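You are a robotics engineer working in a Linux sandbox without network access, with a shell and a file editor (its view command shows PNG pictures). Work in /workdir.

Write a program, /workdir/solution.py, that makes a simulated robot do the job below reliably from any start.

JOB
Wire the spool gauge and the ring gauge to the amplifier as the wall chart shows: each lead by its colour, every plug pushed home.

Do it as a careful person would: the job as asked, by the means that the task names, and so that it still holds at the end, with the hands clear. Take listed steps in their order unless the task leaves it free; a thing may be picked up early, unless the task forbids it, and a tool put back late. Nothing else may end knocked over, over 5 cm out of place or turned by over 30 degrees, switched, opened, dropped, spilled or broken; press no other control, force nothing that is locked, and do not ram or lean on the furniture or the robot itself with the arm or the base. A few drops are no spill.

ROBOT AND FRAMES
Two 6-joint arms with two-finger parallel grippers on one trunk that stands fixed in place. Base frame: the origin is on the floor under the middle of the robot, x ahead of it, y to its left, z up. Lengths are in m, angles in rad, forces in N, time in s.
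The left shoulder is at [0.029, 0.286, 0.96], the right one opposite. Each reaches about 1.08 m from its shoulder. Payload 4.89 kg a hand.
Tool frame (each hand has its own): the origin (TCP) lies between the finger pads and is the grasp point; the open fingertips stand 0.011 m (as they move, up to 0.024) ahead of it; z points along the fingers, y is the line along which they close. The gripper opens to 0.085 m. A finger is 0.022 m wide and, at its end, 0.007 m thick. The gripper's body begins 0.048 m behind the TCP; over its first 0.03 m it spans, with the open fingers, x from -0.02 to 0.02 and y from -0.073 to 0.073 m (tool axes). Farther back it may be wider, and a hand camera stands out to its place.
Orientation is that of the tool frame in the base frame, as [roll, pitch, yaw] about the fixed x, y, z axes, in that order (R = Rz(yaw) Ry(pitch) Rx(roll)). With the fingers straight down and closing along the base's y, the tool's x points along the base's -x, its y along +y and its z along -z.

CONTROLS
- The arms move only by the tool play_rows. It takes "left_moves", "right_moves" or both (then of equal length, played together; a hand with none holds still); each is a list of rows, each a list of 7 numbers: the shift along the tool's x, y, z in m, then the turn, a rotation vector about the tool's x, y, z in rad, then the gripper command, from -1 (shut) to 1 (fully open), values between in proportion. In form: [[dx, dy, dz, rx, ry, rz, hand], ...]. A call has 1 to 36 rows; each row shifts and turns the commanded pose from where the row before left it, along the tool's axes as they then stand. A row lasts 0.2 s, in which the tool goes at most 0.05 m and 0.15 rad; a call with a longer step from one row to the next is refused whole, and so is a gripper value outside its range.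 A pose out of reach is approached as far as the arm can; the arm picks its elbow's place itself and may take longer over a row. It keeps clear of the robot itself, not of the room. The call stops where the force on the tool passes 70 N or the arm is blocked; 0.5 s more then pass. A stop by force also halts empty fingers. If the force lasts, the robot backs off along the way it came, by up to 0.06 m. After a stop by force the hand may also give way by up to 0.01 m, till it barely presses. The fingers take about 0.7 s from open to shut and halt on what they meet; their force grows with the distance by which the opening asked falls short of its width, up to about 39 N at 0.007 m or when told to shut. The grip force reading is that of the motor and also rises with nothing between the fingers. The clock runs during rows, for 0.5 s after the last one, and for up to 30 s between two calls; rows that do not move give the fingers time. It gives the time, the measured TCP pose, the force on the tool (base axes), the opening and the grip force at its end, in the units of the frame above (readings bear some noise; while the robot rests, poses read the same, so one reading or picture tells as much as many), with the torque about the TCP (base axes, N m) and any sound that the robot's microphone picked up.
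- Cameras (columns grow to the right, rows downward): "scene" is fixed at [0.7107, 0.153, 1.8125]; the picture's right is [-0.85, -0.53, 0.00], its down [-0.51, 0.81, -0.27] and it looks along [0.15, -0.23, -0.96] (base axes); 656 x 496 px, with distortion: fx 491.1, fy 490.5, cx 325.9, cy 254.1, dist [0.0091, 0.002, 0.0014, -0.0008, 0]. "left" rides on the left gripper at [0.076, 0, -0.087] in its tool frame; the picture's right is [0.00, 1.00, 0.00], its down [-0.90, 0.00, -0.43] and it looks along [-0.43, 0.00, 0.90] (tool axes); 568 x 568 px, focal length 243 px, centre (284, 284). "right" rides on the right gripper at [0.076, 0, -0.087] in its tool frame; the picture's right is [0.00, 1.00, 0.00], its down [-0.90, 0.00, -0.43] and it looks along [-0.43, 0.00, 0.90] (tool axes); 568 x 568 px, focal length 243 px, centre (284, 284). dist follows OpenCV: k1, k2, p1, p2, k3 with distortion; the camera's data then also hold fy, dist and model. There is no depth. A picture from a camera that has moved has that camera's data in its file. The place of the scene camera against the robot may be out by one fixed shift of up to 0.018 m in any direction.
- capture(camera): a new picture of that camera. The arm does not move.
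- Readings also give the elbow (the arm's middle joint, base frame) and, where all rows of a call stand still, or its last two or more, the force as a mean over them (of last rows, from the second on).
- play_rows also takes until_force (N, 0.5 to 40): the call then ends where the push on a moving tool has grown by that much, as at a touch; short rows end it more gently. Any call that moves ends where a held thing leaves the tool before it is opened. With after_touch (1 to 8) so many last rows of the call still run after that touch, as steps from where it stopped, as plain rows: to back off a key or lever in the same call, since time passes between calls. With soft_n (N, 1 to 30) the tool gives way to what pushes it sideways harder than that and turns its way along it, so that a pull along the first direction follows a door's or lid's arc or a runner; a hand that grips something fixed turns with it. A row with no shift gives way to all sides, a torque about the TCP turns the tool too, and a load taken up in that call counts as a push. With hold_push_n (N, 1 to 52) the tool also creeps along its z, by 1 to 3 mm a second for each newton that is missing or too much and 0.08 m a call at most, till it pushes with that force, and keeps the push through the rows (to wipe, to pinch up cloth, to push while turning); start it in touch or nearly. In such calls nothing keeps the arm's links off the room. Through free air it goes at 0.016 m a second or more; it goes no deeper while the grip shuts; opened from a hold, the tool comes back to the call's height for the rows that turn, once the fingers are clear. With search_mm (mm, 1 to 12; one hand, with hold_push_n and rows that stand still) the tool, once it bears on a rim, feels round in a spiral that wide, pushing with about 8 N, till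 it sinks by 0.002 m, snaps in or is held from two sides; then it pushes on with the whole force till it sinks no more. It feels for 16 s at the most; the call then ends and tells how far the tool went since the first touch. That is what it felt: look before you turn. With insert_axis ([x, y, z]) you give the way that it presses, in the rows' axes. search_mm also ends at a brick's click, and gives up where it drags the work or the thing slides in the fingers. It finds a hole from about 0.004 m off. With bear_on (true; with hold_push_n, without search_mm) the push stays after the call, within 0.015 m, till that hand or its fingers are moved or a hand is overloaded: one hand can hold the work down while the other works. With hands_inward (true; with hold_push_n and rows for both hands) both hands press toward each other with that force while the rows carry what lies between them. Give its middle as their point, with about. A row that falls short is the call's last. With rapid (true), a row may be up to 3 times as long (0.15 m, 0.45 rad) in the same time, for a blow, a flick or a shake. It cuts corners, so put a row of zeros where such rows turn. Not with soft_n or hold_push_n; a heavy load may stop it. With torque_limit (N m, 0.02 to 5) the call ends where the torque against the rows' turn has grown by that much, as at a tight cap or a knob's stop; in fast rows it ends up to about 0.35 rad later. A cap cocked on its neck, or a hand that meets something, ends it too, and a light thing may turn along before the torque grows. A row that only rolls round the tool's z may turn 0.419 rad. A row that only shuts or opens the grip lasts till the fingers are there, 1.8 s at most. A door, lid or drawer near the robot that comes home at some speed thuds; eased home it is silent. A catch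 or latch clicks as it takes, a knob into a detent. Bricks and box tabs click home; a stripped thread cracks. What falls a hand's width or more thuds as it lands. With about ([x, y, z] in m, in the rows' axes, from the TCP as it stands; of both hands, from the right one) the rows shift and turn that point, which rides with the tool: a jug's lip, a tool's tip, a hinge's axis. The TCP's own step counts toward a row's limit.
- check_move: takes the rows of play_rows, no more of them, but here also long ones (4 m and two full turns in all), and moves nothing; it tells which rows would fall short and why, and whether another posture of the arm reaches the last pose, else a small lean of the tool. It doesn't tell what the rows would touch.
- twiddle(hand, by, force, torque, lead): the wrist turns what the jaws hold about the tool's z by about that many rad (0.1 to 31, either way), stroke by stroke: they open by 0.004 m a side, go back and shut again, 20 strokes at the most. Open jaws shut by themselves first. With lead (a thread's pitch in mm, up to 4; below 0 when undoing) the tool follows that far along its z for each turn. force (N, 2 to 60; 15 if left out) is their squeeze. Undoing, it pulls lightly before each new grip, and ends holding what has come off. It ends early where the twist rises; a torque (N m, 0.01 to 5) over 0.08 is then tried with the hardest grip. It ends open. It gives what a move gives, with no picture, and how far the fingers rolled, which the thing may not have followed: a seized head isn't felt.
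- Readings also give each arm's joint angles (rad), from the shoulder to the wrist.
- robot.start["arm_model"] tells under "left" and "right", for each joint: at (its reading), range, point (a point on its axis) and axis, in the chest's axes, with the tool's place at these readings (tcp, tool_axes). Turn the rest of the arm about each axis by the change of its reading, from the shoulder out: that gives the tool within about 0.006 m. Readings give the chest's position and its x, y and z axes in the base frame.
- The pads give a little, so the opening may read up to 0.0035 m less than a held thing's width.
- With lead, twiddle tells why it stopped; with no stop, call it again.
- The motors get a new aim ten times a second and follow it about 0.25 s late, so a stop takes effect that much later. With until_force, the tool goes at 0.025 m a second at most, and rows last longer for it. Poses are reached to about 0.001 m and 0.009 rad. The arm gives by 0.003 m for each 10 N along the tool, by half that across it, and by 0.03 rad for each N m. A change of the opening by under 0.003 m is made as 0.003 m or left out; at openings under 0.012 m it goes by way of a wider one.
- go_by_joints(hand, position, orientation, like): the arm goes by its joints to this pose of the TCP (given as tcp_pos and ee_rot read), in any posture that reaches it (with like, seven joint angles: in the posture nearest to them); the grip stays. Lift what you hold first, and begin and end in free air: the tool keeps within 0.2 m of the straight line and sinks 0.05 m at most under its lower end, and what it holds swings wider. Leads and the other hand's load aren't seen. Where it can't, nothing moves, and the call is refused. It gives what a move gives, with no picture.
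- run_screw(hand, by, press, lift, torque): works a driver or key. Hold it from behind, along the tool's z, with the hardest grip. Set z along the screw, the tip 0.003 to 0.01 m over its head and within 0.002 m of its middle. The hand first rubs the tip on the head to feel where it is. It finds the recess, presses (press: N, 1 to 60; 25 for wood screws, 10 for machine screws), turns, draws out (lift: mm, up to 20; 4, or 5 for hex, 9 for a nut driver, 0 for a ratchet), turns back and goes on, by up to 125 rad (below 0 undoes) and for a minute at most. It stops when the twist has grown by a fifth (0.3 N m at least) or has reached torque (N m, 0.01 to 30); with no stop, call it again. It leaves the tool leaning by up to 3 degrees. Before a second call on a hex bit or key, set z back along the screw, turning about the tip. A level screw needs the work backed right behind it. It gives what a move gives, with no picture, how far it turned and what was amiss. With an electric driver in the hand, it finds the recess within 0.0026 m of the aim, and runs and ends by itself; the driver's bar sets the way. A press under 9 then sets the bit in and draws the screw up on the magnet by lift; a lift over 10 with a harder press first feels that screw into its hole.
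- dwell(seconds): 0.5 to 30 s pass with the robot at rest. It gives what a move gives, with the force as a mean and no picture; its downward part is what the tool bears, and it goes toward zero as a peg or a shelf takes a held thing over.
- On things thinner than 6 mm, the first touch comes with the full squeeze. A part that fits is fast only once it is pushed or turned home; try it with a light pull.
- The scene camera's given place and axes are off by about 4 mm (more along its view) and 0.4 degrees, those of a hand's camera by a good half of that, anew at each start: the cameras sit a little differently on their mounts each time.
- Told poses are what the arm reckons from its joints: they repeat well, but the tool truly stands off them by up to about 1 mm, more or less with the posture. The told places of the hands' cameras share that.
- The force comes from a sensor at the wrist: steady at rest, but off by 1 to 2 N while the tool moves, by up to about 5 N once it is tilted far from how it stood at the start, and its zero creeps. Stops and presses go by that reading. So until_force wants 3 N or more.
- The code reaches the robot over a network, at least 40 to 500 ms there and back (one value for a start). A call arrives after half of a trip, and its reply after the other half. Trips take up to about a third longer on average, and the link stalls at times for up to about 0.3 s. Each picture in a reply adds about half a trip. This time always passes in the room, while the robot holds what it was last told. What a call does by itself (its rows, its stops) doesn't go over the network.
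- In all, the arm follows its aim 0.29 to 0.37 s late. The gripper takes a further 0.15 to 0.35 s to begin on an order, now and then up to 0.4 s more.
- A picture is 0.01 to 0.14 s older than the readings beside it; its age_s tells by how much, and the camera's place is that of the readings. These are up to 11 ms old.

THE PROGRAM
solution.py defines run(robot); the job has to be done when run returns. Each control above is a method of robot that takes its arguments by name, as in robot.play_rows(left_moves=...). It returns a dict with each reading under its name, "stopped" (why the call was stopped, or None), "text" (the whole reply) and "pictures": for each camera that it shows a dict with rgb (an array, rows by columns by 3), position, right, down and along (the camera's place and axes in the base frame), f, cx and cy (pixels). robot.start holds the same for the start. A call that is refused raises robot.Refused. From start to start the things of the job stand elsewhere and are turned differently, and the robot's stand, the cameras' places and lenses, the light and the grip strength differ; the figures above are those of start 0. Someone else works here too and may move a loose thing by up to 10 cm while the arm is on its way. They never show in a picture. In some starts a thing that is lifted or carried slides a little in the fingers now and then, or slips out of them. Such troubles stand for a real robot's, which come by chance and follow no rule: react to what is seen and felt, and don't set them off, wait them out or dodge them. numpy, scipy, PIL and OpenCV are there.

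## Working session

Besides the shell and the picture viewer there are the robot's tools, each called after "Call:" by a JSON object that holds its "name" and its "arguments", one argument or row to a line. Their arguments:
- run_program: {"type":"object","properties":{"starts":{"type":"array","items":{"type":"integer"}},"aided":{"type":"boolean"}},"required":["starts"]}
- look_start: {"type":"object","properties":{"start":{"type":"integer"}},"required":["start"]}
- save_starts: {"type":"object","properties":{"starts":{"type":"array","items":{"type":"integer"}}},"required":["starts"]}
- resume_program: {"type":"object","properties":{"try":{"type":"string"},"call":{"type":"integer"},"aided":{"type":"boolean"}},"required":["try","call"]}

Start 0 reads:
t: 0.0
left_tcp_pos: [0.5344, 0.1725, 1.1387]
left_ee_rot: [-3.14, 0.002, 3.142]
left_contact_force: [0.0, 0.0, 0.0]
left_wrist_torque: [0.0, 0.0, 0.0]
left_opening: 0.0852
left_grasp_force: 0.2
left_joint angles: [0.227, 0.059, 0.0, 1.52, 1.581, 1.571, 0.229]
left_elbow: [0.083, 0.4069, 1.3839]
right_tcp_pos: [0.5241, -0.198, 1.0614]
right_ee_rot: [-3.142, 0.0, -3.14]
right_contact_force: [0.0, 0.0, 0.0]
right_wrist_torque: [0.0, 0.0, 0.0]
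right_opening: 0.0852
right_grasp_force: 0.2
right_joint angles: [0.183, 0.031, 0.0, 1.749, 1.78, 1.571, 0.182]
right_elbow: [0.0719, -0.4109, 1.385]
chest position: [0.0001, 0.0002, 0.9603]
chest axes: [[1.0, 0.0, 0.0], [0.0, 1.0, 0.0], [0.0, 0.0, 1.0]]
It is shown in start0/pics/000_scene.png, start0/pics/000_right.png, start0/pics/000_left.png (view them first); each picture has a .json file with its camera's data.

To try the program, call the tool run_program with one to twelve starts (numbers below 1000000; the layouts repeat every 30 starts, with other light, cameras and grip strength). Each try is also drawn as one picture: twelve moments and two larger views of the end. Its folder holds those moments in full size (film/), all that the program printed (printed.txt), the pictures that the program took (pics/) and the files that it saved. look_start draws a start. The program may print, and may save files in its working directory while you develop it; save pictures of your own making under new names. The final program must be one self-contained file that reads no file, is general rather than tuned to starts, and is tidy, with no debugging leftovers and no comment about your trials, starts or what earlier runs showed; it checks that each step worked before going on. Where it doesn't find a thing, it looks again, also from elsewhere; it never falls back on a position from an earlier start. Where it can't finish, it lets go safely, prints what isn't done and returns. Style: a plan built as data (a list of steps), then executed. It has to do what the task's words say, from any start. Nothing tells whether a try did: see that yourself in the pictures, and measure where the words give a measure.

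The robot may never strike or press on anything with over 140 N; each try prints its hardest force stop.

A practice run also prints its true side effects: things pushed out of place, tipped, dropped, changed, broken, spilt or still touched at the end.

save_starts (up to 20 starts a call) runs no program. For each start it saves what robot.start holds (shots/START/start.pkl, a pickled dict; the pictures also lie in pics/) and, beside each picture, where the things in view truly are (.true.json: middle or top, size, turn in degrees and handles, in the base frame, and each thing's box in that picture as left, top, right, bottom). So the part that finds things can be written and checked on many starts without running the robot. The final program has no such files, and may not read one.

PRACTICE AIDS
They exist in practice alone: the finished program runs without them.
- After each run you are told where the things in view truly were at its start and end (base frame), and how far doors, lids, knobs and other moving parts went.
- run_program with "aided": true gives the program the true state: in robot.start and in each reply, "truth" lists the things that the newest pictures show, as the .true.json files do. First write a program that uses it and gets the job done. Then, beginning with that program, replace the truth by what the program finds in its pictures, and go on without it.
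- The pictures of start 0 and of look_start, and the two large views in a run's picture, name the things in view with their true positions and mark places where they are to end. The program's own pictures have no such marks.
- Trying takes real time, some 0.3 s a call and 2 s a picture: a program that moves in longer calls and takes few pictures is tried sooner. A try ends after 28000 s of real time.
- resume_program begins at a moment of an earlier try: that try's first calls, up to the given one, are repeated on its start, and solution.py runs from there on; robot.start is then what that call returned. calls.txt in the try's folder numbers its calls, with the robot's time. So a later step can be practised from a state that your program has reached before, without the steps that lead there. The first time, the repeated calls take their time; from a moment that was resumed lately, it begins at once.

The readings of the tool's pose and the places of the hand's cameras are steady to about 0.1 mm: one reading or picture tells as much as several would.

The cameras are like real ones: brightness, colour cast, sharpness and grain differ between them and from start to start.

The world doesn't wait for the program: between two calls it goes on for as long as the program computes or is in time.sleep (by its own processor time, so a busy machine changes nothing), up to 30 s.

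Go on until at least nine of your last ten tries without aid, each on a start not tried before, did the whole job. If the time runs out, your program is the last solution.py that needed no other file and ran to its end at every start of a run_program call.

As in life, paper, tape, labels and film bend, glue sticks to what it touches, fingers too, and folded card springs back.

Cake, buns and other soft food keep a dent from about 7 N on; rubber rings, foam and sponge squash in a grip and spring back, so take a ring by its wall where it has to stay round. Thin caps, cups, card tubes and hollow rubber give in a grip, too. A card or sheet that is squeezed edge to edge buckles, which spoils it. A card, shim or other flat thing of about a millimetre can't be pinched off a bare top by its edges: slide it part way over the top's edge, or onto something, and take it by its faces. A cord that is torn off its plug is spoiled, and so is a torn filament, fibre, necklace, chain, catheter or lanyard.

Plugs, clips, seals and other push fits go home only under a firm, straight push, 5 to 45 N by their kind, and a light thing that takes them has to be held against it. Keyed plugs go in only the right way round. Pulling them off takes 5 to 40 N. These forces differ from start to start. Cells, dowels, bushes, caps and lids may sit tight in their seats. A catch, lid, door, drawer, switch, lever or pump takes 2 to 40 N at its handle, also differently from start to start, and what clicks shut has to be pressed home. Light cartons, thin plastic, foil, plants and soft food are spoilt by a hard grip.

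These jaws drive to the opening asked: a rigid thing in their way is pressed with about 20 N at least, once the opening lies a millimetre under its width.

```bash
cd /workdir; ls -laR . | head -50; cat start0/pics/*.json
```

```text
.:
total 16
drwxr-xr-x  4 agent agent 4096 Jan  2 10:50 .
drwxr-xr-x 22 root  root  4096 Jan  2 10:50 ..
drwxr-xr-x  2 agent agent 4096 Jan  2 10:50 pics
drwxr-xr-x  3 agent agent 4096 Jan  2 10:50 start0

./pics:
total 8
drwxr-xr-x 2 agent agent 4096 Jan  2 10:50 .
drwxr-xr-x 4 agent agent 4096 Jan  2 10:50 ..

./start0:
total 12
drwxr-xr-x 3 agent agent 4096 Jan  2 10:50 .
drwxr-xr-x 4 agent agent 4096 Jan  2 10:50 ..
drwxr-xr-x 2 agent agent 4096 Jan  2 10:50 pics

./start0/pics:
total 1356
drwxr-xr-x 2 agent agent   4096 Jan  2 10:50 .
drwxr-xr-x 3 agent agent   4096 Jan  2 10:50 ..
-rw-r--r-- 1 agent agent    190 Jan  1  1970 000_left.json
-rw-r--r-- 1 agent agent 391165 Jan  1  1970 000_left.png
-rw-r--r-- 1 agent agent    196 Jan  1  1970 000_right.json
-rw-r--r-- 1 agent agent 490169 Jan  1  1970 000_right.png
-rw-r--r-- 1 agent agent    275 Jan  1  1970 000_scene.json
-rw-r--r-- 1 agent agent 480317 Jan  1  1970 000_scene.png
{"position": [0.4587, 0.1729, 1.226], "right": [-0.0016, 1.0, -0.0008], "down": [0.901, 0.0018, 0.4338], "along": [0.4338, 0.0, -0.901], "f": 242.8, "cx": 284.0, "cy": 284.0, "age_s": 0.122}{"position": [0.4483, -0.1983, 1.1479], "right": [-0.0018, 1.0, 0.0007], "down": [0.9022, 0.0013, 0.4314], "along": [0.4314, 0.0014, -0.9022], "f": 242.8, "cx": 284.0, "cy": 284.0, "age_s": 0.105}{"position": [0.7107, 0.153, 1.8125], "right": [-0.8467, -0.5321, 0.0], "down": [-0.5118, 0.8145, -0.2732], "along": [0.1454, -0.2314, -0.9619], "f": 491.1, "cx": 325.9, "cy": 254.1, "fy": 490.5, "dist": [0.0091, 0.002, 0.0014, -0.0008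, 0], "model": "radial", "age_s": 0.128}
```

View /workdir/start0/pics/000_scene.png

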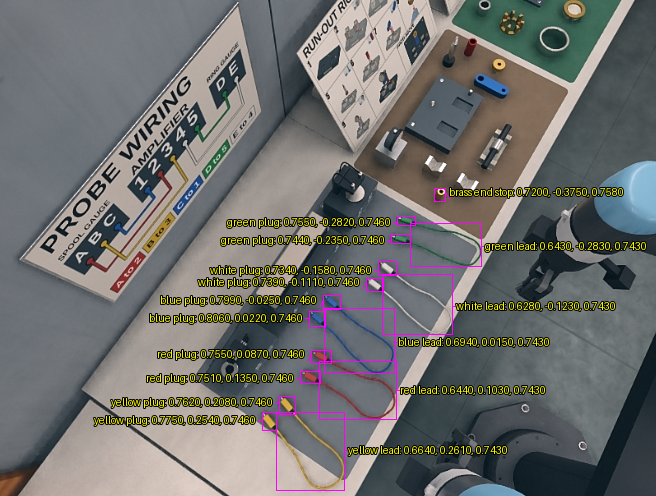

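View /workdir/start0/pics/000_right.png

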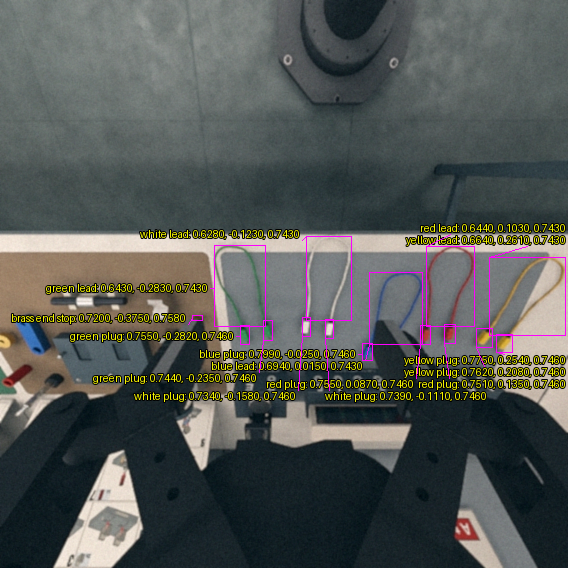

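View /workdir/start0/pics/000_left.png

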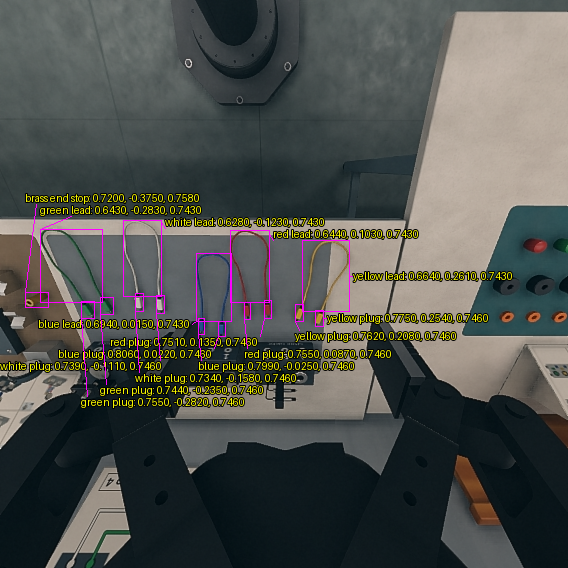

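Call:
{"name": "save_starts", "arguments": {
  "starts": [0,1,2,3,4,5,6,7,8,9,10,11,12,13,14,15,16,17,18,19]
}}

```text
shots/0: start.pkl, pics/000_scene.true.json, pics/000_right.true.json, pics/000_left.true.json
shots/1: start.pkl, pics/000_scene.true.json, pics/000_right.true.json, pics/000_left.true.json
shots/2: start.pkl, pics/000_scene.true.json, pics/000_right.true.json, pics/000_left.true.json
shots/3: start.pkl, pics/000_scene.true.json, pics/000_right.true.json, pics/000_left.true.json
shots/4: start.pkl, pics/000_scene.true.json, pics/000_right.true.json, pics/000_left.true.json
shots/5: start.pkl, pics/000_scene.true.json, pics/000_right.true.json, pics/000_left.true.json
shots/6: start.pkl, pics/000_scene.true.json, pics/000_right.true.json, pics/000_left.true.json
shots/7: start.pkl, pics/000_scene.true.json, pics/000_right.true.json, pics/000_left.true.json
shots/8: start.pkl, pics/000_scene.true.json, pics/000_right.true.json, pics/000_left.true.json
shots/9: start.pkl, pics/000_scene.true.json, pics/000_right.true.json, pics/000_left.true.json
shots/10: start.pkl, pics/000_scene.true.json, pics/000_right.true.json, pics/000_left.true.json
shots/11: start.pkl, pics/000_scene.true.json, pics/000_right.true.json, pics/000_left.true.json
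shots/12: start.pkl, pics/000_scene.true.json, pics/000_right.true.json, pics/000_left.true.json
shots/13: start.pkl, pics/000_scene.true.json, pics/000_right.true.json, pics/000_left.true.json
shots/14: start.pkl, pics/000_scene.true.json, pics/000_right.true.json, pics/000_left.true.json
shots/15: start.pkl, pics/000_scene.true.json, pics/000_right.true.json, pics/000_left.true.json
shots/16: start.pkl, pics/000_scene.true.json, pics/000_right.true.json, pics/000_left.true.json
shots/17: start.pkl, pics/000_scene.true.json, pics/000_right.true.json, pics/000_left.true.json
shots/18: start.pkl, pics/000_scene.true.json, pics/000_right.true.json, pics/000_left.true.json
shots/19: start.pkl, pics/000_scene.true.json, pics/000_right.true.json, pics/000_left.true.json
```

Call:
{"name": "look_start", "arguments": {
  "start": 1
}}

```text
t: 0.0
left_tcp_pos: [0.5143, 0.2223, 1.1197]
left_ee_rot: [-3.141, 0.0, 3.141]
left_contact_force: [0.0, 0.0, 0.0]
left_wrist_torque: [0.0, 0.0, 0.0]
left_opening: 0.0851
left_grasp_force: 0.1
left_joint angles: [0.136, -0.033, 0.0, 1.662, 1.628, 1.571, 0.136]
left_elbow: [0.0449, 0.4151, 1.3848]
right_tcp_pos: [0.5898, -0.2835, 1.1036]
right_ee_rot: [3.141, -0.002, -3.141]
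right_contact_force: [0.0, 0.0, 0.0]
right_wrist_torque: [0.0, 0.0, 0.0]
right_opening: 0.0851
right_grasp_force: 0.1
right_joint angles: [0.005, 0.096, 0.0, 1.571, 1.665, 1.571, 0.005]
right_elbow: [0.1008, -0.4129, 1.383]
chest position: [-0.0001, -0.0, 0.96]
chest axes: [[1.0, 0.0, 0.0], [0.0, 1.0, 0.0], [0.0, 0.0, 1.0]]
pictures: runs/002_start1/pics/000_scene.png, runs/002_start1/pics/000_right.png, runs/002_start1/pics/000_left.png
```

```bash
cd /workdir; nproc; free -g; python3 -c "import cv2,scipy,numpy,PIL,sys;print(cv2.__version__,scipy.__version__,numpy.__version__,PIL.__version__,sys.version)"; pip list 2>/dev/null; fc-list | head -30
```

```text
2
               total        used        free      shared  buff/cache   available
Mem:               3           0           3           0           0           3
Swap:              0           0           0
4.12.0 1.16.1 2.3.5 12.3.0 3.13.15 (main, Aug  5 2026, 12:25:43) [GCC 15.3.0]bash: fc-list: command not found
```

Call:
{"name": "save_starts", "arguments": {
  "starts": [20,21,22,23,24,25,26,27,28,29,30,31,32,33,34,35,36,37,38,39]
}}

```text
shots/20: start.pkl, pics/000_scene.true.json, pics/000_right.true.json, pics/000_left.true.json
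shots/21: start.pkl, pics/000_scene.true.json, pics/000_right.true.json, pics/000_left.true.json
shots/22: start.pkl, pics/000_scene.true.json, pics/000_right.true.json, pics/000_left.true.json
shots/23: start.pkl, pics/000_scene.true.json, pics/000_right.true.json, pics/000_left.true.json
shots/24: start.pkl, pics/000_scene.true.json, pics/000_right.true.json, pics/000_left.true.json
shots/25: start.pkl, pics/000_scene.true.json, pics/000_right.true.json, pics/000_left.true.json
shots/26: start.pkl, pics/000_scene.true.json, pics/000_right.true.json, pics/000_left.true.json
shots/27: start.pkl, pics/000_scene.true.json, pics/000_right.true.json, pics/000_left.true.json
shots/28: start.pkl, pics/000_scene.true.json, pics/000_right.true.json, pics/000_left.true.json
shots/29: start.pkl, pics/000_scene.true.json, pics/000_right.true.json, pics/000_left.true.json
shots/30: start.pkl, pics/000_scene.true.json, pics/000_right.true.json, pics/000_left.true.json
shots/31: start.pkl, pics/000_scene.true.json, pics/000_right.true.json, pics/000_left.true.json
shots/32: start.pkl, pics/000_scene.true.json, pics/000_right.true.json, pics/000_left.true.json
shots/33: start.pkl, pics/000_scene.true.json, pics/000_right.true.json, pics/000_left.true.json
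shots/34: start.pkl, pics/000_scene.true.json, pics/000_right.true.json, pics/000_left.true.json
shots/35: start.pkl, pics/000_scene.true.json, pics/000_right.true.json, pics/000_left.true.json
shots/36: start.pkl, pics/000_scene.true.json, pics/000_right.true.json, pics/000_left.true.json
shots/37: start.pkl, pics/000_scene.true.json, pics/000_right.true.json, pics/000_left.true.json
shots/38: start.pkl, pics/000_scene.true.json, pics/000_right.true.json, pics/000_left.true.json
shots/39: start.pkl, pics/000_scene.true.json, pics/000_right.true.json, pics/000_left.true.json
```

```bash
cd /workdir; ls -R shots/0; cat shots/0/pics/000_scene.true.json; python3 -c "
import pickle
d=pickle.load(open('shots/0/start.pkl','rb'))
for k,v in d.items():
    if k=='pictures':
        for c,p in v.items(): print(c,{a:(b if a!='rgb' else b.shape) for a,b in p.items()})
    else: print(k,v)
"
```

```text
shots/0:
pics
start.pkl

shots/0/pics:
000_left.json
000_left.png
000_left.true.json
000_right.json
000_right.png
000_right.true.json
000_scene.json
000_scene.png
000_scene.true.json
{"time_s": 0.0, "things": [{"name": "yellow lead", "centre": [0.664, 0.261, 0.743], "corners": [[0.595, 0.252, 0.742], [0.742, 0.214, 0.746], [0.755, 0.26, 0.746], [0.611, 0.302, 0.742]], "top_z": 0.746, "box": [276, 412, 344, 490]}, {"name": "yellow plug", "centre": [0.775, 0.254, 0.746], "size": [0.012, 0.012, 0.046], "yaw": 74.0, "tilt": 90, "foot_top_z": [0.74, 0.752], "box": [262, 412, 276, 430]}, {"name": "yellow plug", "centre": [0.762, 0.208, 0.746], "size": [0.012, 0.012, 0.046], "yaw": 74.0, "tilt": 90, "foot_top_z": [0.74, 0.752], "box": [279, 396, 295, 414]}, {"name": "red lead", "centre": [0.644, 0.103, 0.743], "corners": [[0.584, 0.126, 0.742], [0.583, 0.071, 0.742], [0.734, 0.085, 0.746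], [0.731, 0.133, 0.746]], "top_z": 0.746, "box": [319, 361, 396, 419]}, {"name": "red plug", "centre": [0.751, 0.135, 0.746], "size": [0.012, 0.012, 0.046], "yaw": 94.0, "tilt": 90, "foot_top_z": [0.74, 0.752], "box": [300, 371, 320, 383]}, {"name": "red plug", "centre": [0.755, 0.087, 0.746], "size": [0.012, 0.012, 0.046], "yaw": 94.0, "tilt": 90, "foot_top_z": [0.74, 0.752], "box": [311, 350, 331, 363]}, {"name": "blue lead", "centre": [0.694, 0.015, 0.743], "corners": [[0.626, -0.002, 0.742], [0.778, -0.022, 0.746], [0.786, 0.025, 0.746], [0.633, 0.048, 0.742]], "top_z": 0.746, "box": [324, 308, 394, 373]}, {"name": "blue plug", "centre": [0.806, 0.022, 0.746], "size": [0.012, 0.012, 0.046], "yaw": 81.0, "tilt": 90, "foot_top_z": [0.74, 0.752], "box": [309, 311, 325, 326]}, {"name": "blue plug", "centre": [0.799, -0.025, 0.746], "size": [0.012, 0.012, 0.046], "yaw": 81.0, "tilt": 90, "foot_top_z": [0.74, 0.752], "box": [323, 295, 340, 309]}, {"name": "white lead", "centre": [0.628, -0.123, 0.743], "corners": [[0.559, -0.14, 0.742], [0.713, -0.156, 0.746], [0.718, -0.108, 0.746], [0.568, -0.091, 0.742]], "top_z": 0.746, "box": [382, 274, 452, 334]}, {"name": "white plug", "centre": [0.739, -0.111, 0.746], "size": [0.012, 0.012, 0.046], "yaw": 84.0, "tilt": 90, "foot_top_z": [0.74, 0.752], "box": [366, 278, 383, 291]}, {"name": "white plug", "centre": [0.734, -0.158, 0.746], "size": [0.012, 0.012, 0.046], "yaw": 84.0, "tilt": 90, "foot_top_z": [0.74, 0.752], "box": [378, 261, 396, 275]}, {"name": "green lead", "centre": [0.643, -0.283, 0.743], "corners": [[0.576, -0.271, 0.742], [0.583, -0.32, 0.742], [0.735, -0.286, 0.746], [0.724, -0.24, 0.746]], "top_z": 0.746, "box": [410, 223, 481, 266]}, {"name": "green plug", "centre": [0.744, -0.235, 0.746], "size": [0.012, 0.012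, 0.046], "yaw": 103.0, "tilt": 90, "foot_top_z": [0.74, 0.752], "box": [391, 234, 410, 243]}, {"name": "green plug", "centre": [0.755, -0.282, 0.746], "size": [0.012, 0.012, 0.046], "yaw": 103.0, "tilt": 90, "foot_top_z": [0.74, 0.752], "box": [397, 216, 415, 225]}, {"name": "brass end stop", "centre": [0.72, -0.375, 0.758], "size": [0.017, 0.017, 0.036], "yaw": -90.0, "tilt": 0, "foot_top_z": [0.74, 0.776], "box": [434, 188, 445, 201]}]}stopped None
text t: 0.0
left_tcp_pos: [0.5344, 0.1725, 1.1387]
left_ee_rot: [-3.14, 0.002, 3.142]
left_contact_force: [0.0, 0.0, 0.0]
left_wrist_torque: [0.0, 0.0, 0.0]
left_opening: 0.0852
left_grasp_force: 0.2
left_joint angles: [0.227, 0.059, 0.0, 1.52, 1.581, 1.571, 0.229]
left_elbow: [0.083, 0.4069, 1.3839]
right_tcp_pos: [0.5241, -0.198, 1.0614]
right_ee_rot: [-3.142, 0.0, -3.14]
right_contact_force: [0.0, 0.0, 0.0]
right_wrist_torque: [0.0, 0.0, 0.0]
right_opening: 0.0852
right_grasp_force: 0.2
right_joint angles: [0.183, 0.031, 0.0, 1.749, 1.78, 1.571, 0.182]
right_elbow: [0.0719, -0.4109, 1.385]
chest position: [0.0001, 0.0002, 0.9603]
chest axes: [[1.0, 0.0, 0.0], [0.0, 1.0, 0.0], [0.0, 0.0, 1.0]]
t 0.0
left_tcp_pos [0.5344, 0.1725, 1.1387]
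left_ee_rot [-3.14, 0.002, 3.142]
left_contact_force [0.0, 0.0, 0.0]
left_wrist_torque [0.0, 0.0, 0.0]
left_opening 0.0852
left_grasp_force 0.2
left_joint angles [0.227, 0.059, 0.0, 1.52, 1.581, 1.571, 0.229]
left_elbow [0.083, 0.4069, 1.3839]
right_tcp_pos [0.5241, -0.198, 1.0614]
right_ee_rot [-3.142, 0.0, -3.14]
right_contact_force [0.0, 0.0, 0.0]
right_wrist_torque [0.0, 0.0, 0.0]
right_opening 0.0852
right_grasp_force 0.2
right_joint angles [0.183, 0.031, 0.0, 1.749, 1.78, 1.571, 0.182]
right_elbow [0.0719, -0.4109, 1.385]
chest position [0.0001, 0.0002, 0.9603]
chest axes [[1.0, 0.0, 0.0], [0.0, 1.0, 0.0], [0.0, 0.0, 1.0]]
scene {'position': array([0.7107, 0.153 , 1.8125]), 'right': array([-0.8467, -0.5321,  0.    ]), 'down': array([-0.5118,  0.8145, -0.2732]), 'along': array([ 0.1454, -0.2314, -0.9619]), 'f': 491.1, 'cx': 325.9, 'cy': 254.1, 'fy': 490.5, 'dist': array([ 0.0091,  0.002 ,  0.0014, -0.0008,  0.    ]), 'model': 'radial', 'age_s': 0.128, 'rgb': (496, 656, 3)}
right {'position': array([ 0.4483, -0.1983,  1.1479]), 'right': array([-1.8e-03,  1.0e+00,  7.0e-04]), 'down': array([0.9022, 0.0013, 0.4314]), 'along': array([ 0.4314,  0.0014, -0.9022]), 'f': 242.8, 'cx': 284.0, 'cy': 284.0, 'age_s': 0.105, 'rgb': (568, 568, 3)}
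left {'position': array([0.4587, 0.1729, 1.226 ]), 'right': array([-1.6e-03,  1.0e+00, -8.0e-04]), 'down': array([0.901 , 0.0018, 0.4338]), 'along': array([ 0.4338,  0.    , -0.901 ]), 'f': 242.8, 'cx': 284.0, 'cy': 284.0, 'age_s': 0.122, 'rgb': (568, 568, 3)}
arm_model {'left': {'at': [0.22724, 0.05934, 0.0, 1.52053, 1.58214, 1.5701, 0.22794], 'range': [[-2.96706, 2.96706], [-1.65806, 1.95477], [0.0, 0.0], [0.03491, 2.86234], [-1.15192, 4.76475], [-2.96706, 2.96706], [-3.05433, 3.05433]], 'point': [[0.06, 0.42, 0.0], [0.0289, 0.2855, 0.0], [0.0289, 0.2855, 0.0], [0.083, 0.4075, 0.4243], [0.4649, 0.3192, 0.4207], [0.4363, 0.1954, 0.4207], [0.5339, 0.1728, 0.3209]], 'axis': [[0.0, 0.0, -1.0], [0.2254, 0.9743, 0.0], [0.0, 0.0, 0.0], [0.2254, 0.9743, 0.0], [-0.2254, -0.9743, 0.0], [0.9743, -0.2254, 0.0023], [-0.002, 0.0013, 1.0]], 'slides': [False, False, False, False, False, False, False], 'tcp': [0.5342, 0.1726, 0.1789], 'tool_axes': [[-1.0, -0.0006, -0.002], [-0.0006, 1.0, -0.0013], [0.002, -0.0013, -1.0]]}, 'right': {'at': [0.18256, 0.03107, 0.0, 1.74847, 1.77954, 1.57045, 0.18151], 'range': [[-2.96706, 2.96706], [-1.65806, 1.95477], [0.0, 0.0], [0.03491, 2.86234], [-1.15192, 4.76475], [-2.96706, 2.96706], [-3.05433, 3.05433]], 'point': [[0.06, -0.42, 0.0], [0.035, -0.2843, 0.0], [0.035, -0.2843, 0.0], [0.0717, -0.4107, 0.4248], [0.4488, -0.3411, 0.3435], [0.4258, -0.2162, 0.3435], [0.5241, -0.1981, 0.2435]], 'axis': [[0.0, 0.0, 1.0], [-0.1815, 0.9834, 0.0], [0.0, 0.0, 0.0], [-0.1815, 0.9834, 0.0], [0.1815, -0.9834, 0.0], [-0.9834, -0.1815, 0.0001], [-0.0002, 0.0003, -1.0]], 'slides': [False, False, False, False, False, False, False], 'tcp': [0.5241, -0.198, 0.1015], 'tool_axes': [[-1.0, -0.001, 0.0002], [-0.001, 1.0, 0.0003], [-0.0002, 0.0003, -1.0]]}}
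```

View /workdir/runs/002_start1/pics/000_scene.png

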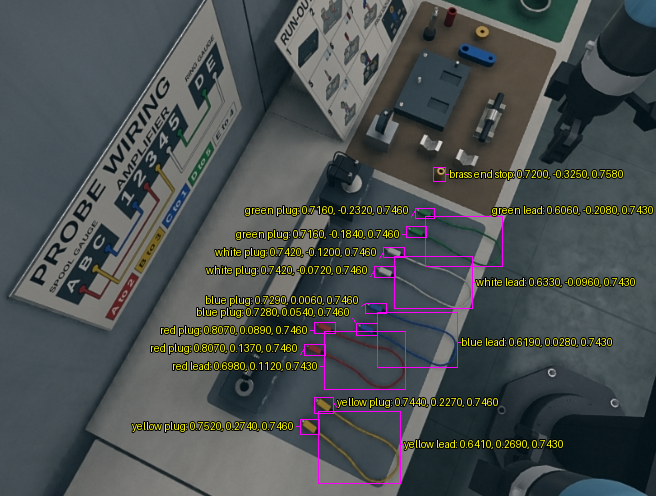

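```bash
cd /workdir; mkdir -p tmp; cat > mont.py <<'E'
import sys,cv2,numpy as np
def mont(ims,cols,out,scale=1):
    ims=[cv2.resize(i,None,fx=scale,fy=scale,interpolation=cv2.INTER_AREA if scale<1 else cv2.INTER_CUBIC) for i in ims]
    h=max(i.shape[0] for i in ims);w=max(i.shape[1] for i in ims)
    rows=(len(ims)+cols-1)//cols
    M=np.zeros((rows*h,cols*w,3),np.uint8)
    for k,i in enumerate(ims):
        if i.ndim==2:i=cv2.cvtColor(i,cv2.COLOR_GRAY2BGR)
        M[k//cols*h:k//cols*h+i.shape[0],k%cols*w:k%cols*w+i.shape[1]]=i
    cv2.imwrite(out,M)
if __name__=='__main__':
    mont([cv2.imread(f) for f in sys.argv[4:]],int(sys.argv[2]),sys.argv[1],float(sys.argv[3]))
E
python3 mont.py tmp/a.png 3 1 shots/{2,3,4,5,6,7}/pics/000_scene.png
python3 - <<'E'
import cv2
i=cv2.imread('/workdir/shots/0/pics/000_scene.png')
cv2.imwrite('/workdir/tmp/b.png',cv2.resize(i[140:496,170:500],None,fx=3.5,fy=3.5,interpolation=cv2.INTER_CUBIC))
E
```

```text
(no output)
```

View /workdir/tmp/a.png

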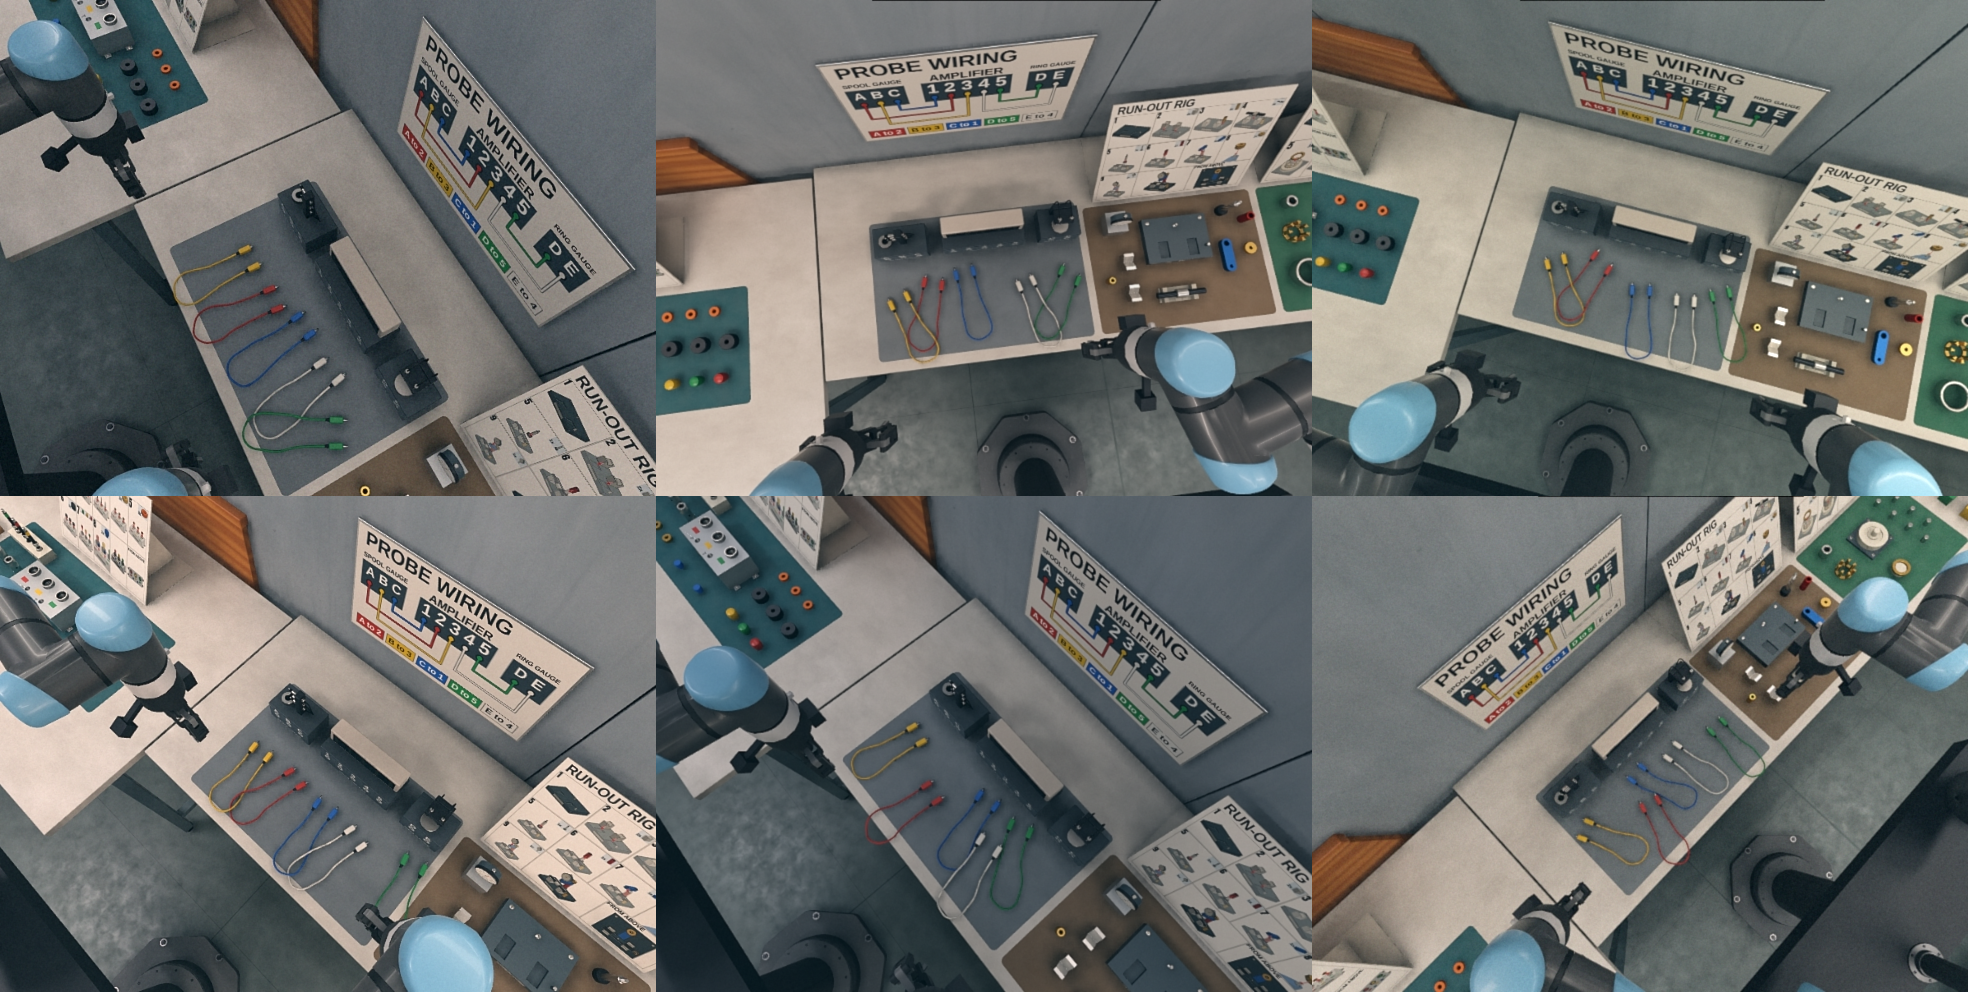

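View /workdir/tmp/b.png

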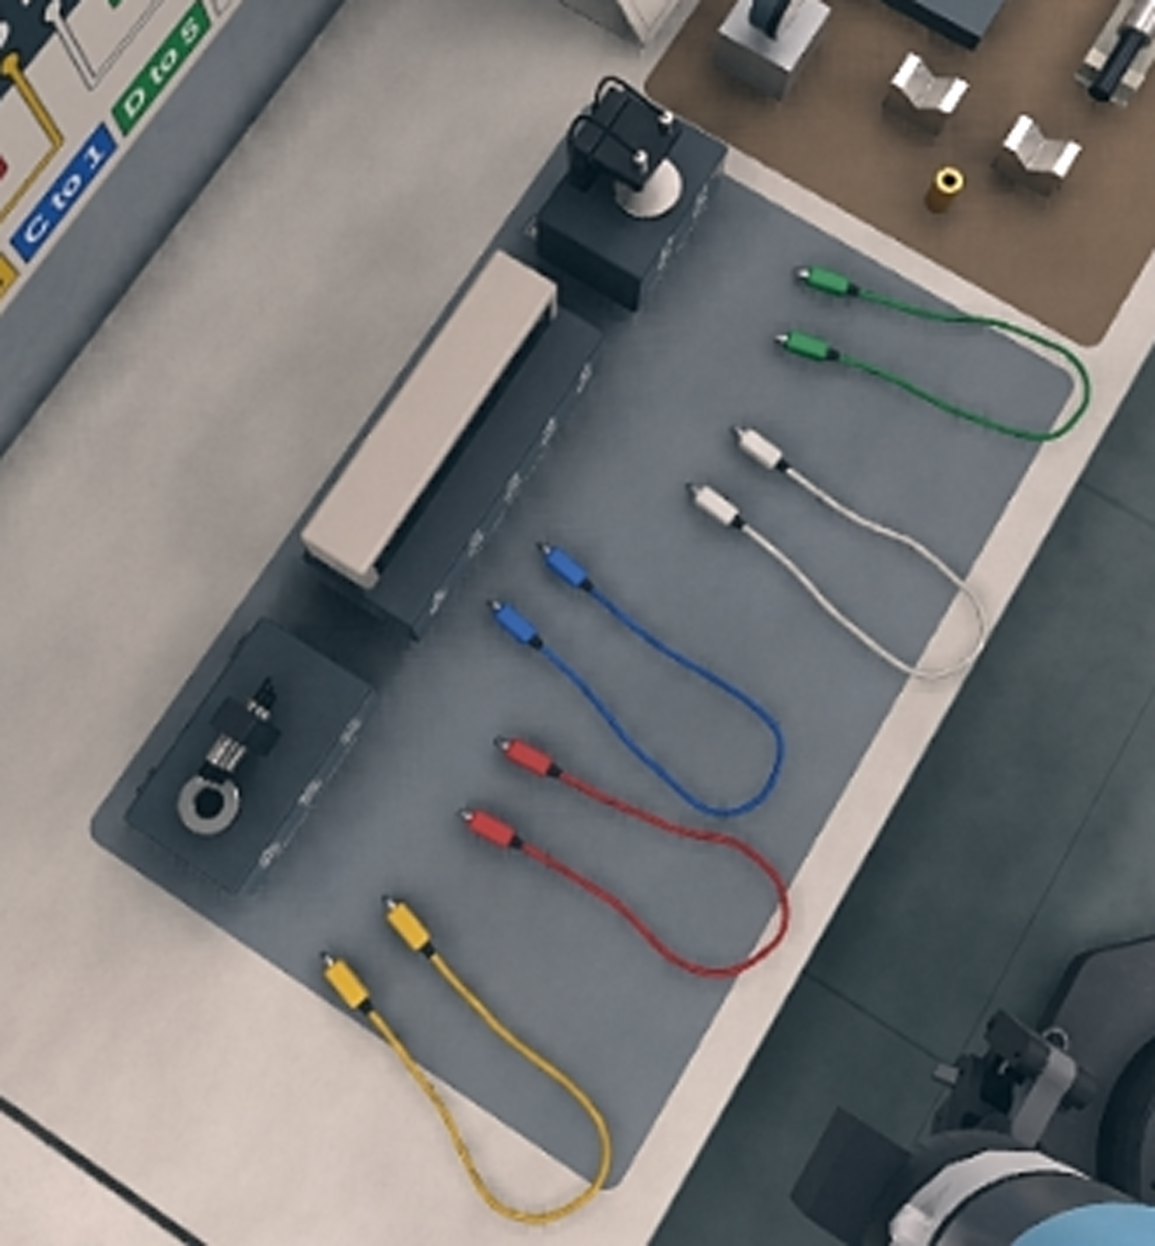

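```bash
cd /workdir; cat > stats.py <<'E'
import json,pickle,numpy as np
for s in range(40):
    d=pickle.load(open(f'shots/{s}/start.pkl','rb'))
    T={}
    for c in ('scene','left','right'):
        for t in json.load(open(f'shots/{s}/pics/000_{c}.true.json'))['things']:
            T[(t['name'],tuple(t['centre']))]=t
    o=[]
    for k,t in sorted(T.items(),key=lambda kt:-kt[0][1][1]):
        if 'lead' in k[0]: continue
        o.append('%s(%d,%d,%d|%d)'%(k[0][0] if 'plug' in k[0] else k[0],k[1][0]*1000,k[1][1]*1000,k[1][2]*1000,t['yaw']-90))
    print(s,np.round(d['pictures']['scene']['position'],2),' '.join(o))
E
python3 stats.py
```

```text
0 [0.71 0.15 1.81] y(775,254,746|-16) y(762,208,746|-16) r(751,135,746|4) r(755,87,746|4) b(806,22,746|-9) b(799,-25,746|-9) w(739,-111,746|-6) w(734,-158,746|-6) g(744,-235,746|13) g(755,-282,746|13) brass end stop(720,-375,758|-180)
1 [0.73 0.22 1.8 ] y(752,274,746|-10) y(744,227,746|-10) r(807,137,746|0) r(807,89,746|0) b(728,54,746|1) b(729,6,746|1) w(742,-72,746|0) w(742,-120,746|0) g(716,-184,746|0) g(716,-232,746|0) brass end stop(720,-325,758|-180)
2 [ 0.67 -0.24  1.78] y(732,230,746|0) y(732,182,746|0) r(739,118,746|-5) r(735,70,746|-5) b(764,34,746|7) b(770,-13,746|7) w(761,-76,746|5) w(777,-123,746|11) g(736,-191,746|-30) g(712,-232,746|-29) brass end stop(720,-325,758|-180)
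3 [0.68 0.14 1.82] y(728,374,746|19) y(747,329,747|21) r(780,279,746|-17) r(766,232,746|-13) b(788,190,746|8) b(794,143,746|8) w(738,22,746|14) w(749,-17,747|17) g(767,-99,746|-30) g(733,-139,746|-29) brass end stop(720,-225,758|-180)
4 [0.71 0.01 1.83] y(742,262,746|29) y(768,222,747|30) r(799,144,746|-22) r(769,97,746|-18) b(733,20,746|12) b(742,-27,746|12) w(736,-105,746|10) w(745,-152,746|10) g(771,-196,746|27) g(793,-238,746|27) vee block(680,-380,758|-180)
5 [ 0.55 -0.22  1.78] y(749,208,746|8) y(755,160,746|8) r(763,91,746|-17) r(756,44,746|-17) b(750,-16,746|9) b(757,-63,746|4) w(755,-120,746|-15) w(743,-167,746|-14) g(789,-261,746|12) g(799,-308,746|12) brass end stop(720,-375,758|-180)
6 [ 0.65 -0.15  1.8 ] y(768,268,746|-9) y(761,220,746|-9) r(702,125,746|-6) r(697,78,746|-6) b(783,22,746|16) b(796,-24,746|13) w(718,-60,746|17) g(795,-80,746|26) w(729,-107,746|16) g(816,-123,746|26) brass end stop(720,-325,758|-180)
7 [0.64 0.27 1.82] y(731,401,746|23) y(750,357,746|23) r(672,224,746|-17) b(749,191,746|7) r(657,178,746|-17) b(754,143,746|7) w(720,73,746|10) w(728,26,746|10) g(685,-72,746|-4) g(682,-120,746|-4) brass end stop(670,-225,758|-180)
8 [0.65 0.11 1.81] y(697,256,746|-5) y(692,208,746|-6) b(793,141,746|7) r(717,116,746|-31) b(800,93,746|7) r(692,75,746|-31) w(757,-63,746|-12) w(747,-110,746|-12) g(714,-203,746|15) g(726,-250,746|15) brass end stop(720,-325,758|-180)
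9 [ 0.69 -0.09  1.8 ] y(769,305,746|-5) y(765,257,746|-5) r(705,181,746|20) r(722,136,746|17) b(734,65,746|-7) b(727,18,746|-10) w(784,-36,746|-10) w(775,-83,746|-10) g(806,-126,746|-9) g(799,-173,746|-9) brass end stop(720,-275,758|-180)
10 [ 0.69 -0.29  1.79] y(849,157,746|-36) y(821,118,746|-36) r(815,20,746|-26) r(794,-23,746|-26) b(822,-85,746|-13) b(811,-132,746|-13) w(815,-177,746|13) w(826,-224,746|13) g(800,-294,746|17) g(814,-339,746|17) brass end stop(770,-425,758|-180)
11 [0.65 0.05 1.83] y(747,321,746|-2) y(746,273,746|-2) r(703,133,746|6) r(708,85,746|6) b(745,23,746|4) b(748,-24,746|4) w(685,-28,746|4) w(688,-76,746|4) g(711,-198,746|-26) g(690,-242,746|-26) brass end stop(670,-325,758|-180)
12 [0.67 0.03 1.82] y(691,247,746|8) y(697,200,746|8) r(721,137,746|14) r(729,91,747|17) b(777,40,746|-8) b(762,-6,746|-10) w(730,-48,746|-25) w(721,-96,746|-23) g(790,-119,746|-14) g(778,-166,746|-14) brass end stop(720,-325,758|-180)
13 [0.55 0.02 1.8 ] y(804,321,746|-33) y(777,281,746|-33) r(759,188,746|31) r(783,146,746|33) b(745,64,747|-28) b(721,22,746|-25) w(754,-32,746|17) w(768,-78,746|17) g(742,-143,746|9) g(749,-191,746|9) brass end stop(720,-275,758|-180)
14 [0.61 0.1  1.81] y(743,341,746|10) y(752,294,746|10) r(743,228,746|9) r(750,181,746|9) b(803,117,746|4) b(807,69,746|4) w(715,6,746|0) w(714,-42,746|0) g(795,-173,746|-32) g(770,-214,746|-32) brass end stop(720,-275,758|-180)
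15 [ 0.68 -0.01  1.83] y(709,238,746|-29) y(685,197,746|-29) r(766,152,746|-29) r(743,110,746|-29) b(754,61,746|-15) b(742,15,746|-15) w(722,-44,746|-9) w(715,-92,746|-9) g(797,-227,746|6) g(802,-275,746|6) vee block(680,-380,758|-180)
16 [ 0.56 -0.1   1.8 ] y(727,226,746|-4) y(724,178,746|-4) r(798,73,746|-30) r(775,32,746|-30) b(757,-21,746|13) b(764,-67,746|12) w(759,-152,746|-21) w(742,-190,746|-23) g(744,-242,746|-13) g(733,-289,746|-13) brass end stop(720,-375,758|-180)
17 [0.75 0.3  1.81] y(799,334,746|-24) r(854,294,746|0) y(780,290,746|-24) r(854,246,746|0) b(815,125,746|15) b(813,82,747|16) w(833,37,746|-18) w(819,-9,746|-18) g(835,-76,746|-21) g(818,-121,746|-21) vee block(730,-280,758|-180)
18 [ 0.61 -0.01  1.81] y(757,207,746|-31) y(733,166,746|-31) r(778,88,746|-6) r(767,48,746|-6) b(743,-3,746|-28) b(720,-45,746|-28) w(740,-110,746|-14) w(728,-157,746|-14) g(795,-214,746|-18) g(781,-260,746|-18) brass end stop(720,-375,758|-180)
19 [0.64 0.02 1.82] y(677,333,746|-2) y(675,285,746|-2) r(700,227,746|19) r(717,180,747|21) b(712,88,746|-37) b(685,47,746|-32) w(752,41,746|-9) w(743,-6,746|-10) g(706,-112,746|1) g(706,-160,746|1) brass end stop(670,-275,758|-180)
20 [0.6  0.2  1.81] y(669,380,746|1) y(670,332,746|1) r(744,259,746|-5) r(740,211,746|-6) b(714,116,746|-34) b(687,76,746|-34) w(689,8,746|-9) w(682,-40,746|-9) g(667,-75,746|12) g(676,-122,746|12) brass end stop(670,-225,758|-180)
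21 [0.63 0.12 1.82] y(730,256,746|-14) y(718,209,746|-14) r(696,123,746|3) b(789,112,746|14) r(700,73,747|5) b(801,65,746|14) w(713,-46,746|23) w(732,-91,746|23) g(742,-221,746|24) g(761,-265,746|24) vee block(680,-380,758|-180)
22 [ 0.47 -0.2   1.78] y(737,190,746|-7) y(731,142,746|-7) r(675,19,746|-1) r(675,-29,746|-1) b(707,-81,746|3) b(709,-129,746|3) w(753,-167,746|12) w(763,-214,746|12) g(676,-298,746|33) g(702,-338,746|33) round dial gauge(825,-460,799|-180)
23 [ 0.7  -0.37  1.79] y(683,135,746|-30) y(659,94,746|-30) r(748,75,746|18) r(768,32,746|19) b(764,-45,746|-17) b(740,-86,746|-19) w(775,-179,746|16) w(789,-225,746|16) g(799,-320,746|-30) g(771,-360,746|-30) brass end stop(720,-425,758|-180)
24 [0.73 0.23 1.78] y(761,188,746|17) y(773,140,746|18) r(771,22,746|-23) r(750,-20,746|-27) b(756,-83,746|-25) b(736,-127,746|-25) w(789,-192,746|-2) w(787,-239,746|-1) g(695,-288,746|-16) g(700,-313,746|-10)
25 [0.71 0.02 1.84] y(732,291,746|-11) y(722,244,746|-11) r(791,196,746|-10) r(783,148,746|-10) b(770,65,746|-10) b(762,18,746|-10) w(786,-45,746|27) w(808,-88,746|27) g(796,-175,746|21) g(813,-220,746|21) vee block(680,-330,758|-180)
26 [ 0.6  -0.02  1.81] y(796,292,746|-12) y(786,245,746|-12) r(777,168,746|-24) r(758,125,746|-24) b(771,64,746|-9) b(763,17,746|-9) w(699,14,746|2) w(701,-34,746|2) g(728,-199,746|-7) g(723,-247,746|-7) brass end stop(720,-325,758|-180)
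27 [0.73 0.17 1.81] y(707,279,746|19) y(723,233,746|19) r(727,159,746|24) r(746,115,746|22) b(733,27,746|-13) b(721,-19,746|-14) w(779,-76,746|-13) w(768,-123,746|-13) g(708,-182,746|21) g(725,-227,746|21) brass end stop(720,-325,758|-180)
28 [ 0.64 -0.15  1.8 ] y(766,235,746|-25) y(745,191,746|-25) r(791,126,746|-29) r(767,85,746|-29) b(762,9,746|17) b(776,-37,746|17) w(780,-99,746|7) w(786,-146,746|7) g(696,-162,746|-22) g(679,-206,746|-22) brass end stop(720,-325,758|-180)
29 [ 0.62 -0.01  1.82] y(687,248,746|4) y(690,200,746|4) r(681,142,746|12) r(691,95,746|12) b(720,13,746|2) b(711,-31,746|4) w(737,-82,746|-4) w(739,-126,746|-8) g(720,-176,746|10) g(728,-223,746|10) brass end stop(670,-325,758|-180)
30 [0.77 0.1  1.82] y(775,254,746|-16) y(762,208,746|-16) r(751,135,746|4) r(755,87,746|4) b(806,22,746|-9) b(799,-25,746|-9) w(739,-111,746|-6) w(734,-158,746|-6) g(744,-235,746|13) g(755,-282,746|13) brass end stop(720,-375,758|-180)
31 [ 0.7  -0.01  1.82] y(752,274,746|-10) y(744,227,746|-10) r(807,137,746|0) r(807,89,746|0) b(728,54,746|1) b(729,6,746|1) w(742,-72,746|0) w(742,-120,746|0) g(716,-184,746|0) g(716,-232,746|0)
32 [0.59 0.25 1.78] y(732,231,746|0) y(732,183,746|0) r(739,118,746|-5) r(735,71,746|-5) b(764,35,746|7) b(770,-13,746|7) w(761,-76,746|5) w(777,-123,746|11) g(736,-190,746|-30) g(712,-232,746|-29) brass end stop(720,-325,758|-180)
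33 [ 0.61 -0.13  1.77] y(728,374,746|19) y(747,329,747|21) r(780,279,746|-17) r(766,232,746|-13) b(788,190,746|8) b(794,143,746|8) w(738,22,746|14) w(749,-17,747|17) g(767,-99,746|-30) g(733,-139,746|-29) brass end stop(720,-225,758|-180)
34 [ 0.61 -0.14  1.79] y(742,262,746|29) y(768,221,747|30) r(799,144,746|-22) r(769,96,746|-18) b(733,19,746|11) b(742,-28,746|11) w(736,-105,746|10) w(745,-152,746|10) g(771,-196,746|27) g(793,-239,746|27) brass end stop(720,-325,758|-180)
35 [ 0.71 -0.01  1.83] y(749,208,746|8) y(755,160,746|8) r(763,91,746|-17) r(756,44,746|-17) b(750,-16,746|9) b(757,-63,746|4) w(755,-120,746|-15) w(743,-167,746|-14) g(789,-261,746|12) g(799,-308,746|12) brass end stop(720,-375,758|-180)
36 [ 0.68 -0.04  1.82] y(768,268,746|-9) y(761,220,746|-9) r(702,125,746|-6) r(697,78,746|-6) b(783,22,746|16) b(796,-24,746|13) w(718,-60,746|17) g(795,-80,746|26) w(729,-107,746|16) g(816,-123,746|26) brass end stop(720,-325,758|-180)
37 [ 0.51 -0.11  1.77] y(731,401,746|23) y(750,357,746|23) r(672,224,746|-17) b(749,191,746|7) r(657,178,746|-17) b(754,143,746|7) w(720,73,746|10) w(728,26,746|10) g(685,-72,746|-4) g(682,-120,746|-4) brass end stop(670,-225,758|-180)
38 [0.68 0.04 1.84] y(697,256,746|-5) y(692,208,746|-6) b(793,141,746|7) r(717,116,746|-31) b(800,93,746|7) r(692,75,746|-31) w(757,-63,746|-12) w(747,-110,746|-12) g(714,-203,746|15) g(726,-250,746|15) brass end stop(720,-325,758|-180)
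39 [0.7  0.04 1.82] y(769,305,746|-5) y(765,257,746|-5) r(705,181,746|20) r(722,136,746|17) b(734,65,746|-7) b(727,18,746|-10) w(784,-36,746|-10) w(775,-83,746|-10) g(806,-126,746|-9) g(799,-173,746|-9) brass end stop(720,-275,758|-180)
```

```bash
cd /workdir; cat > cam.py <<'E'
import numpy as np,cv2,pickle,json
def project(p,P):
    P=np.asarray(P,float); d=P-np.asarray(p['position'])
    x=d@np.asarray(p['right']);y=d@np.asarray(p['down']);z=d@np.asarray(p['along'])
    x=x/z;y=y/z
    if p.get('dist') is not None:
        k1,k2,p1,p2,k3=p['dist'];r2=x*x+y*y;g=1+k1*r2+k2*r2*r2+k3*r2**3
        x,y=x*g+2*p1*x*y+p2*(r2+2*x*x),y*g+p1*(r2+2*y*y)+2*p2*x*y
    return np.stack([p['f']*x+p['cx'],p.get('fy',p['f'])*y+p['cy']],-1)
def rect(p,o,u,v,nu,nv,interp=cv2.INTER_CUBIC):
    U,V=np.meshgrid(np.arange(nu),np.arange(nv))
    P=np.asarray(o)+U[...,None]*np.asarray(u)+V[...,None]*np.asarray(v)
    m=project(p,P).astype(np.float32)-0.5
    return cv2.remap(np.ascontiguousarray(p['rgb']),m[...,0],m[...,1],interp)
def start(s): return pickle.load(open(f'/workdir/shots/{s}/start.pkl','rb'))
def load(f):
    p=json.load(open(f.replace('.png','.json')));p['rgb']=cv2.imread(f)[...,::-1].copy();return p
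E
python3 - <<'E'
from cam import *
from mont import mont
for n,rng in (('a',range(0,15)),('b',range(15,30))):
    ims=[]
    for s in rng:
        p=start(s)['pictures']['scene']
        i=rect(p,[1.05,0.5,0.745],[0,-.0016,0],[-.0016,0,0],625,350)[...,::-1].copy()
        cv2.putText(i,str(s),(5,25),0,0.8,(0,0,255),2)
        ims.append(i)
    mont(ims,3,f'tmp/{n}.png')
ims=[]
for s in range(30):
    p=start(s)['pictures']['scene']
    i=rect(p,[1.14,0.45,1.3],[0,-.0023,0],[0,0,-.0023],390,230)[...,::-1].copy()
    cv2.putText(i,str(s),(5,25),0,0.8,(0,0,255),2)
    ims.append(i)
mont(ims,5,f'tmp/c.png')
E
```

```text
(no output)
```

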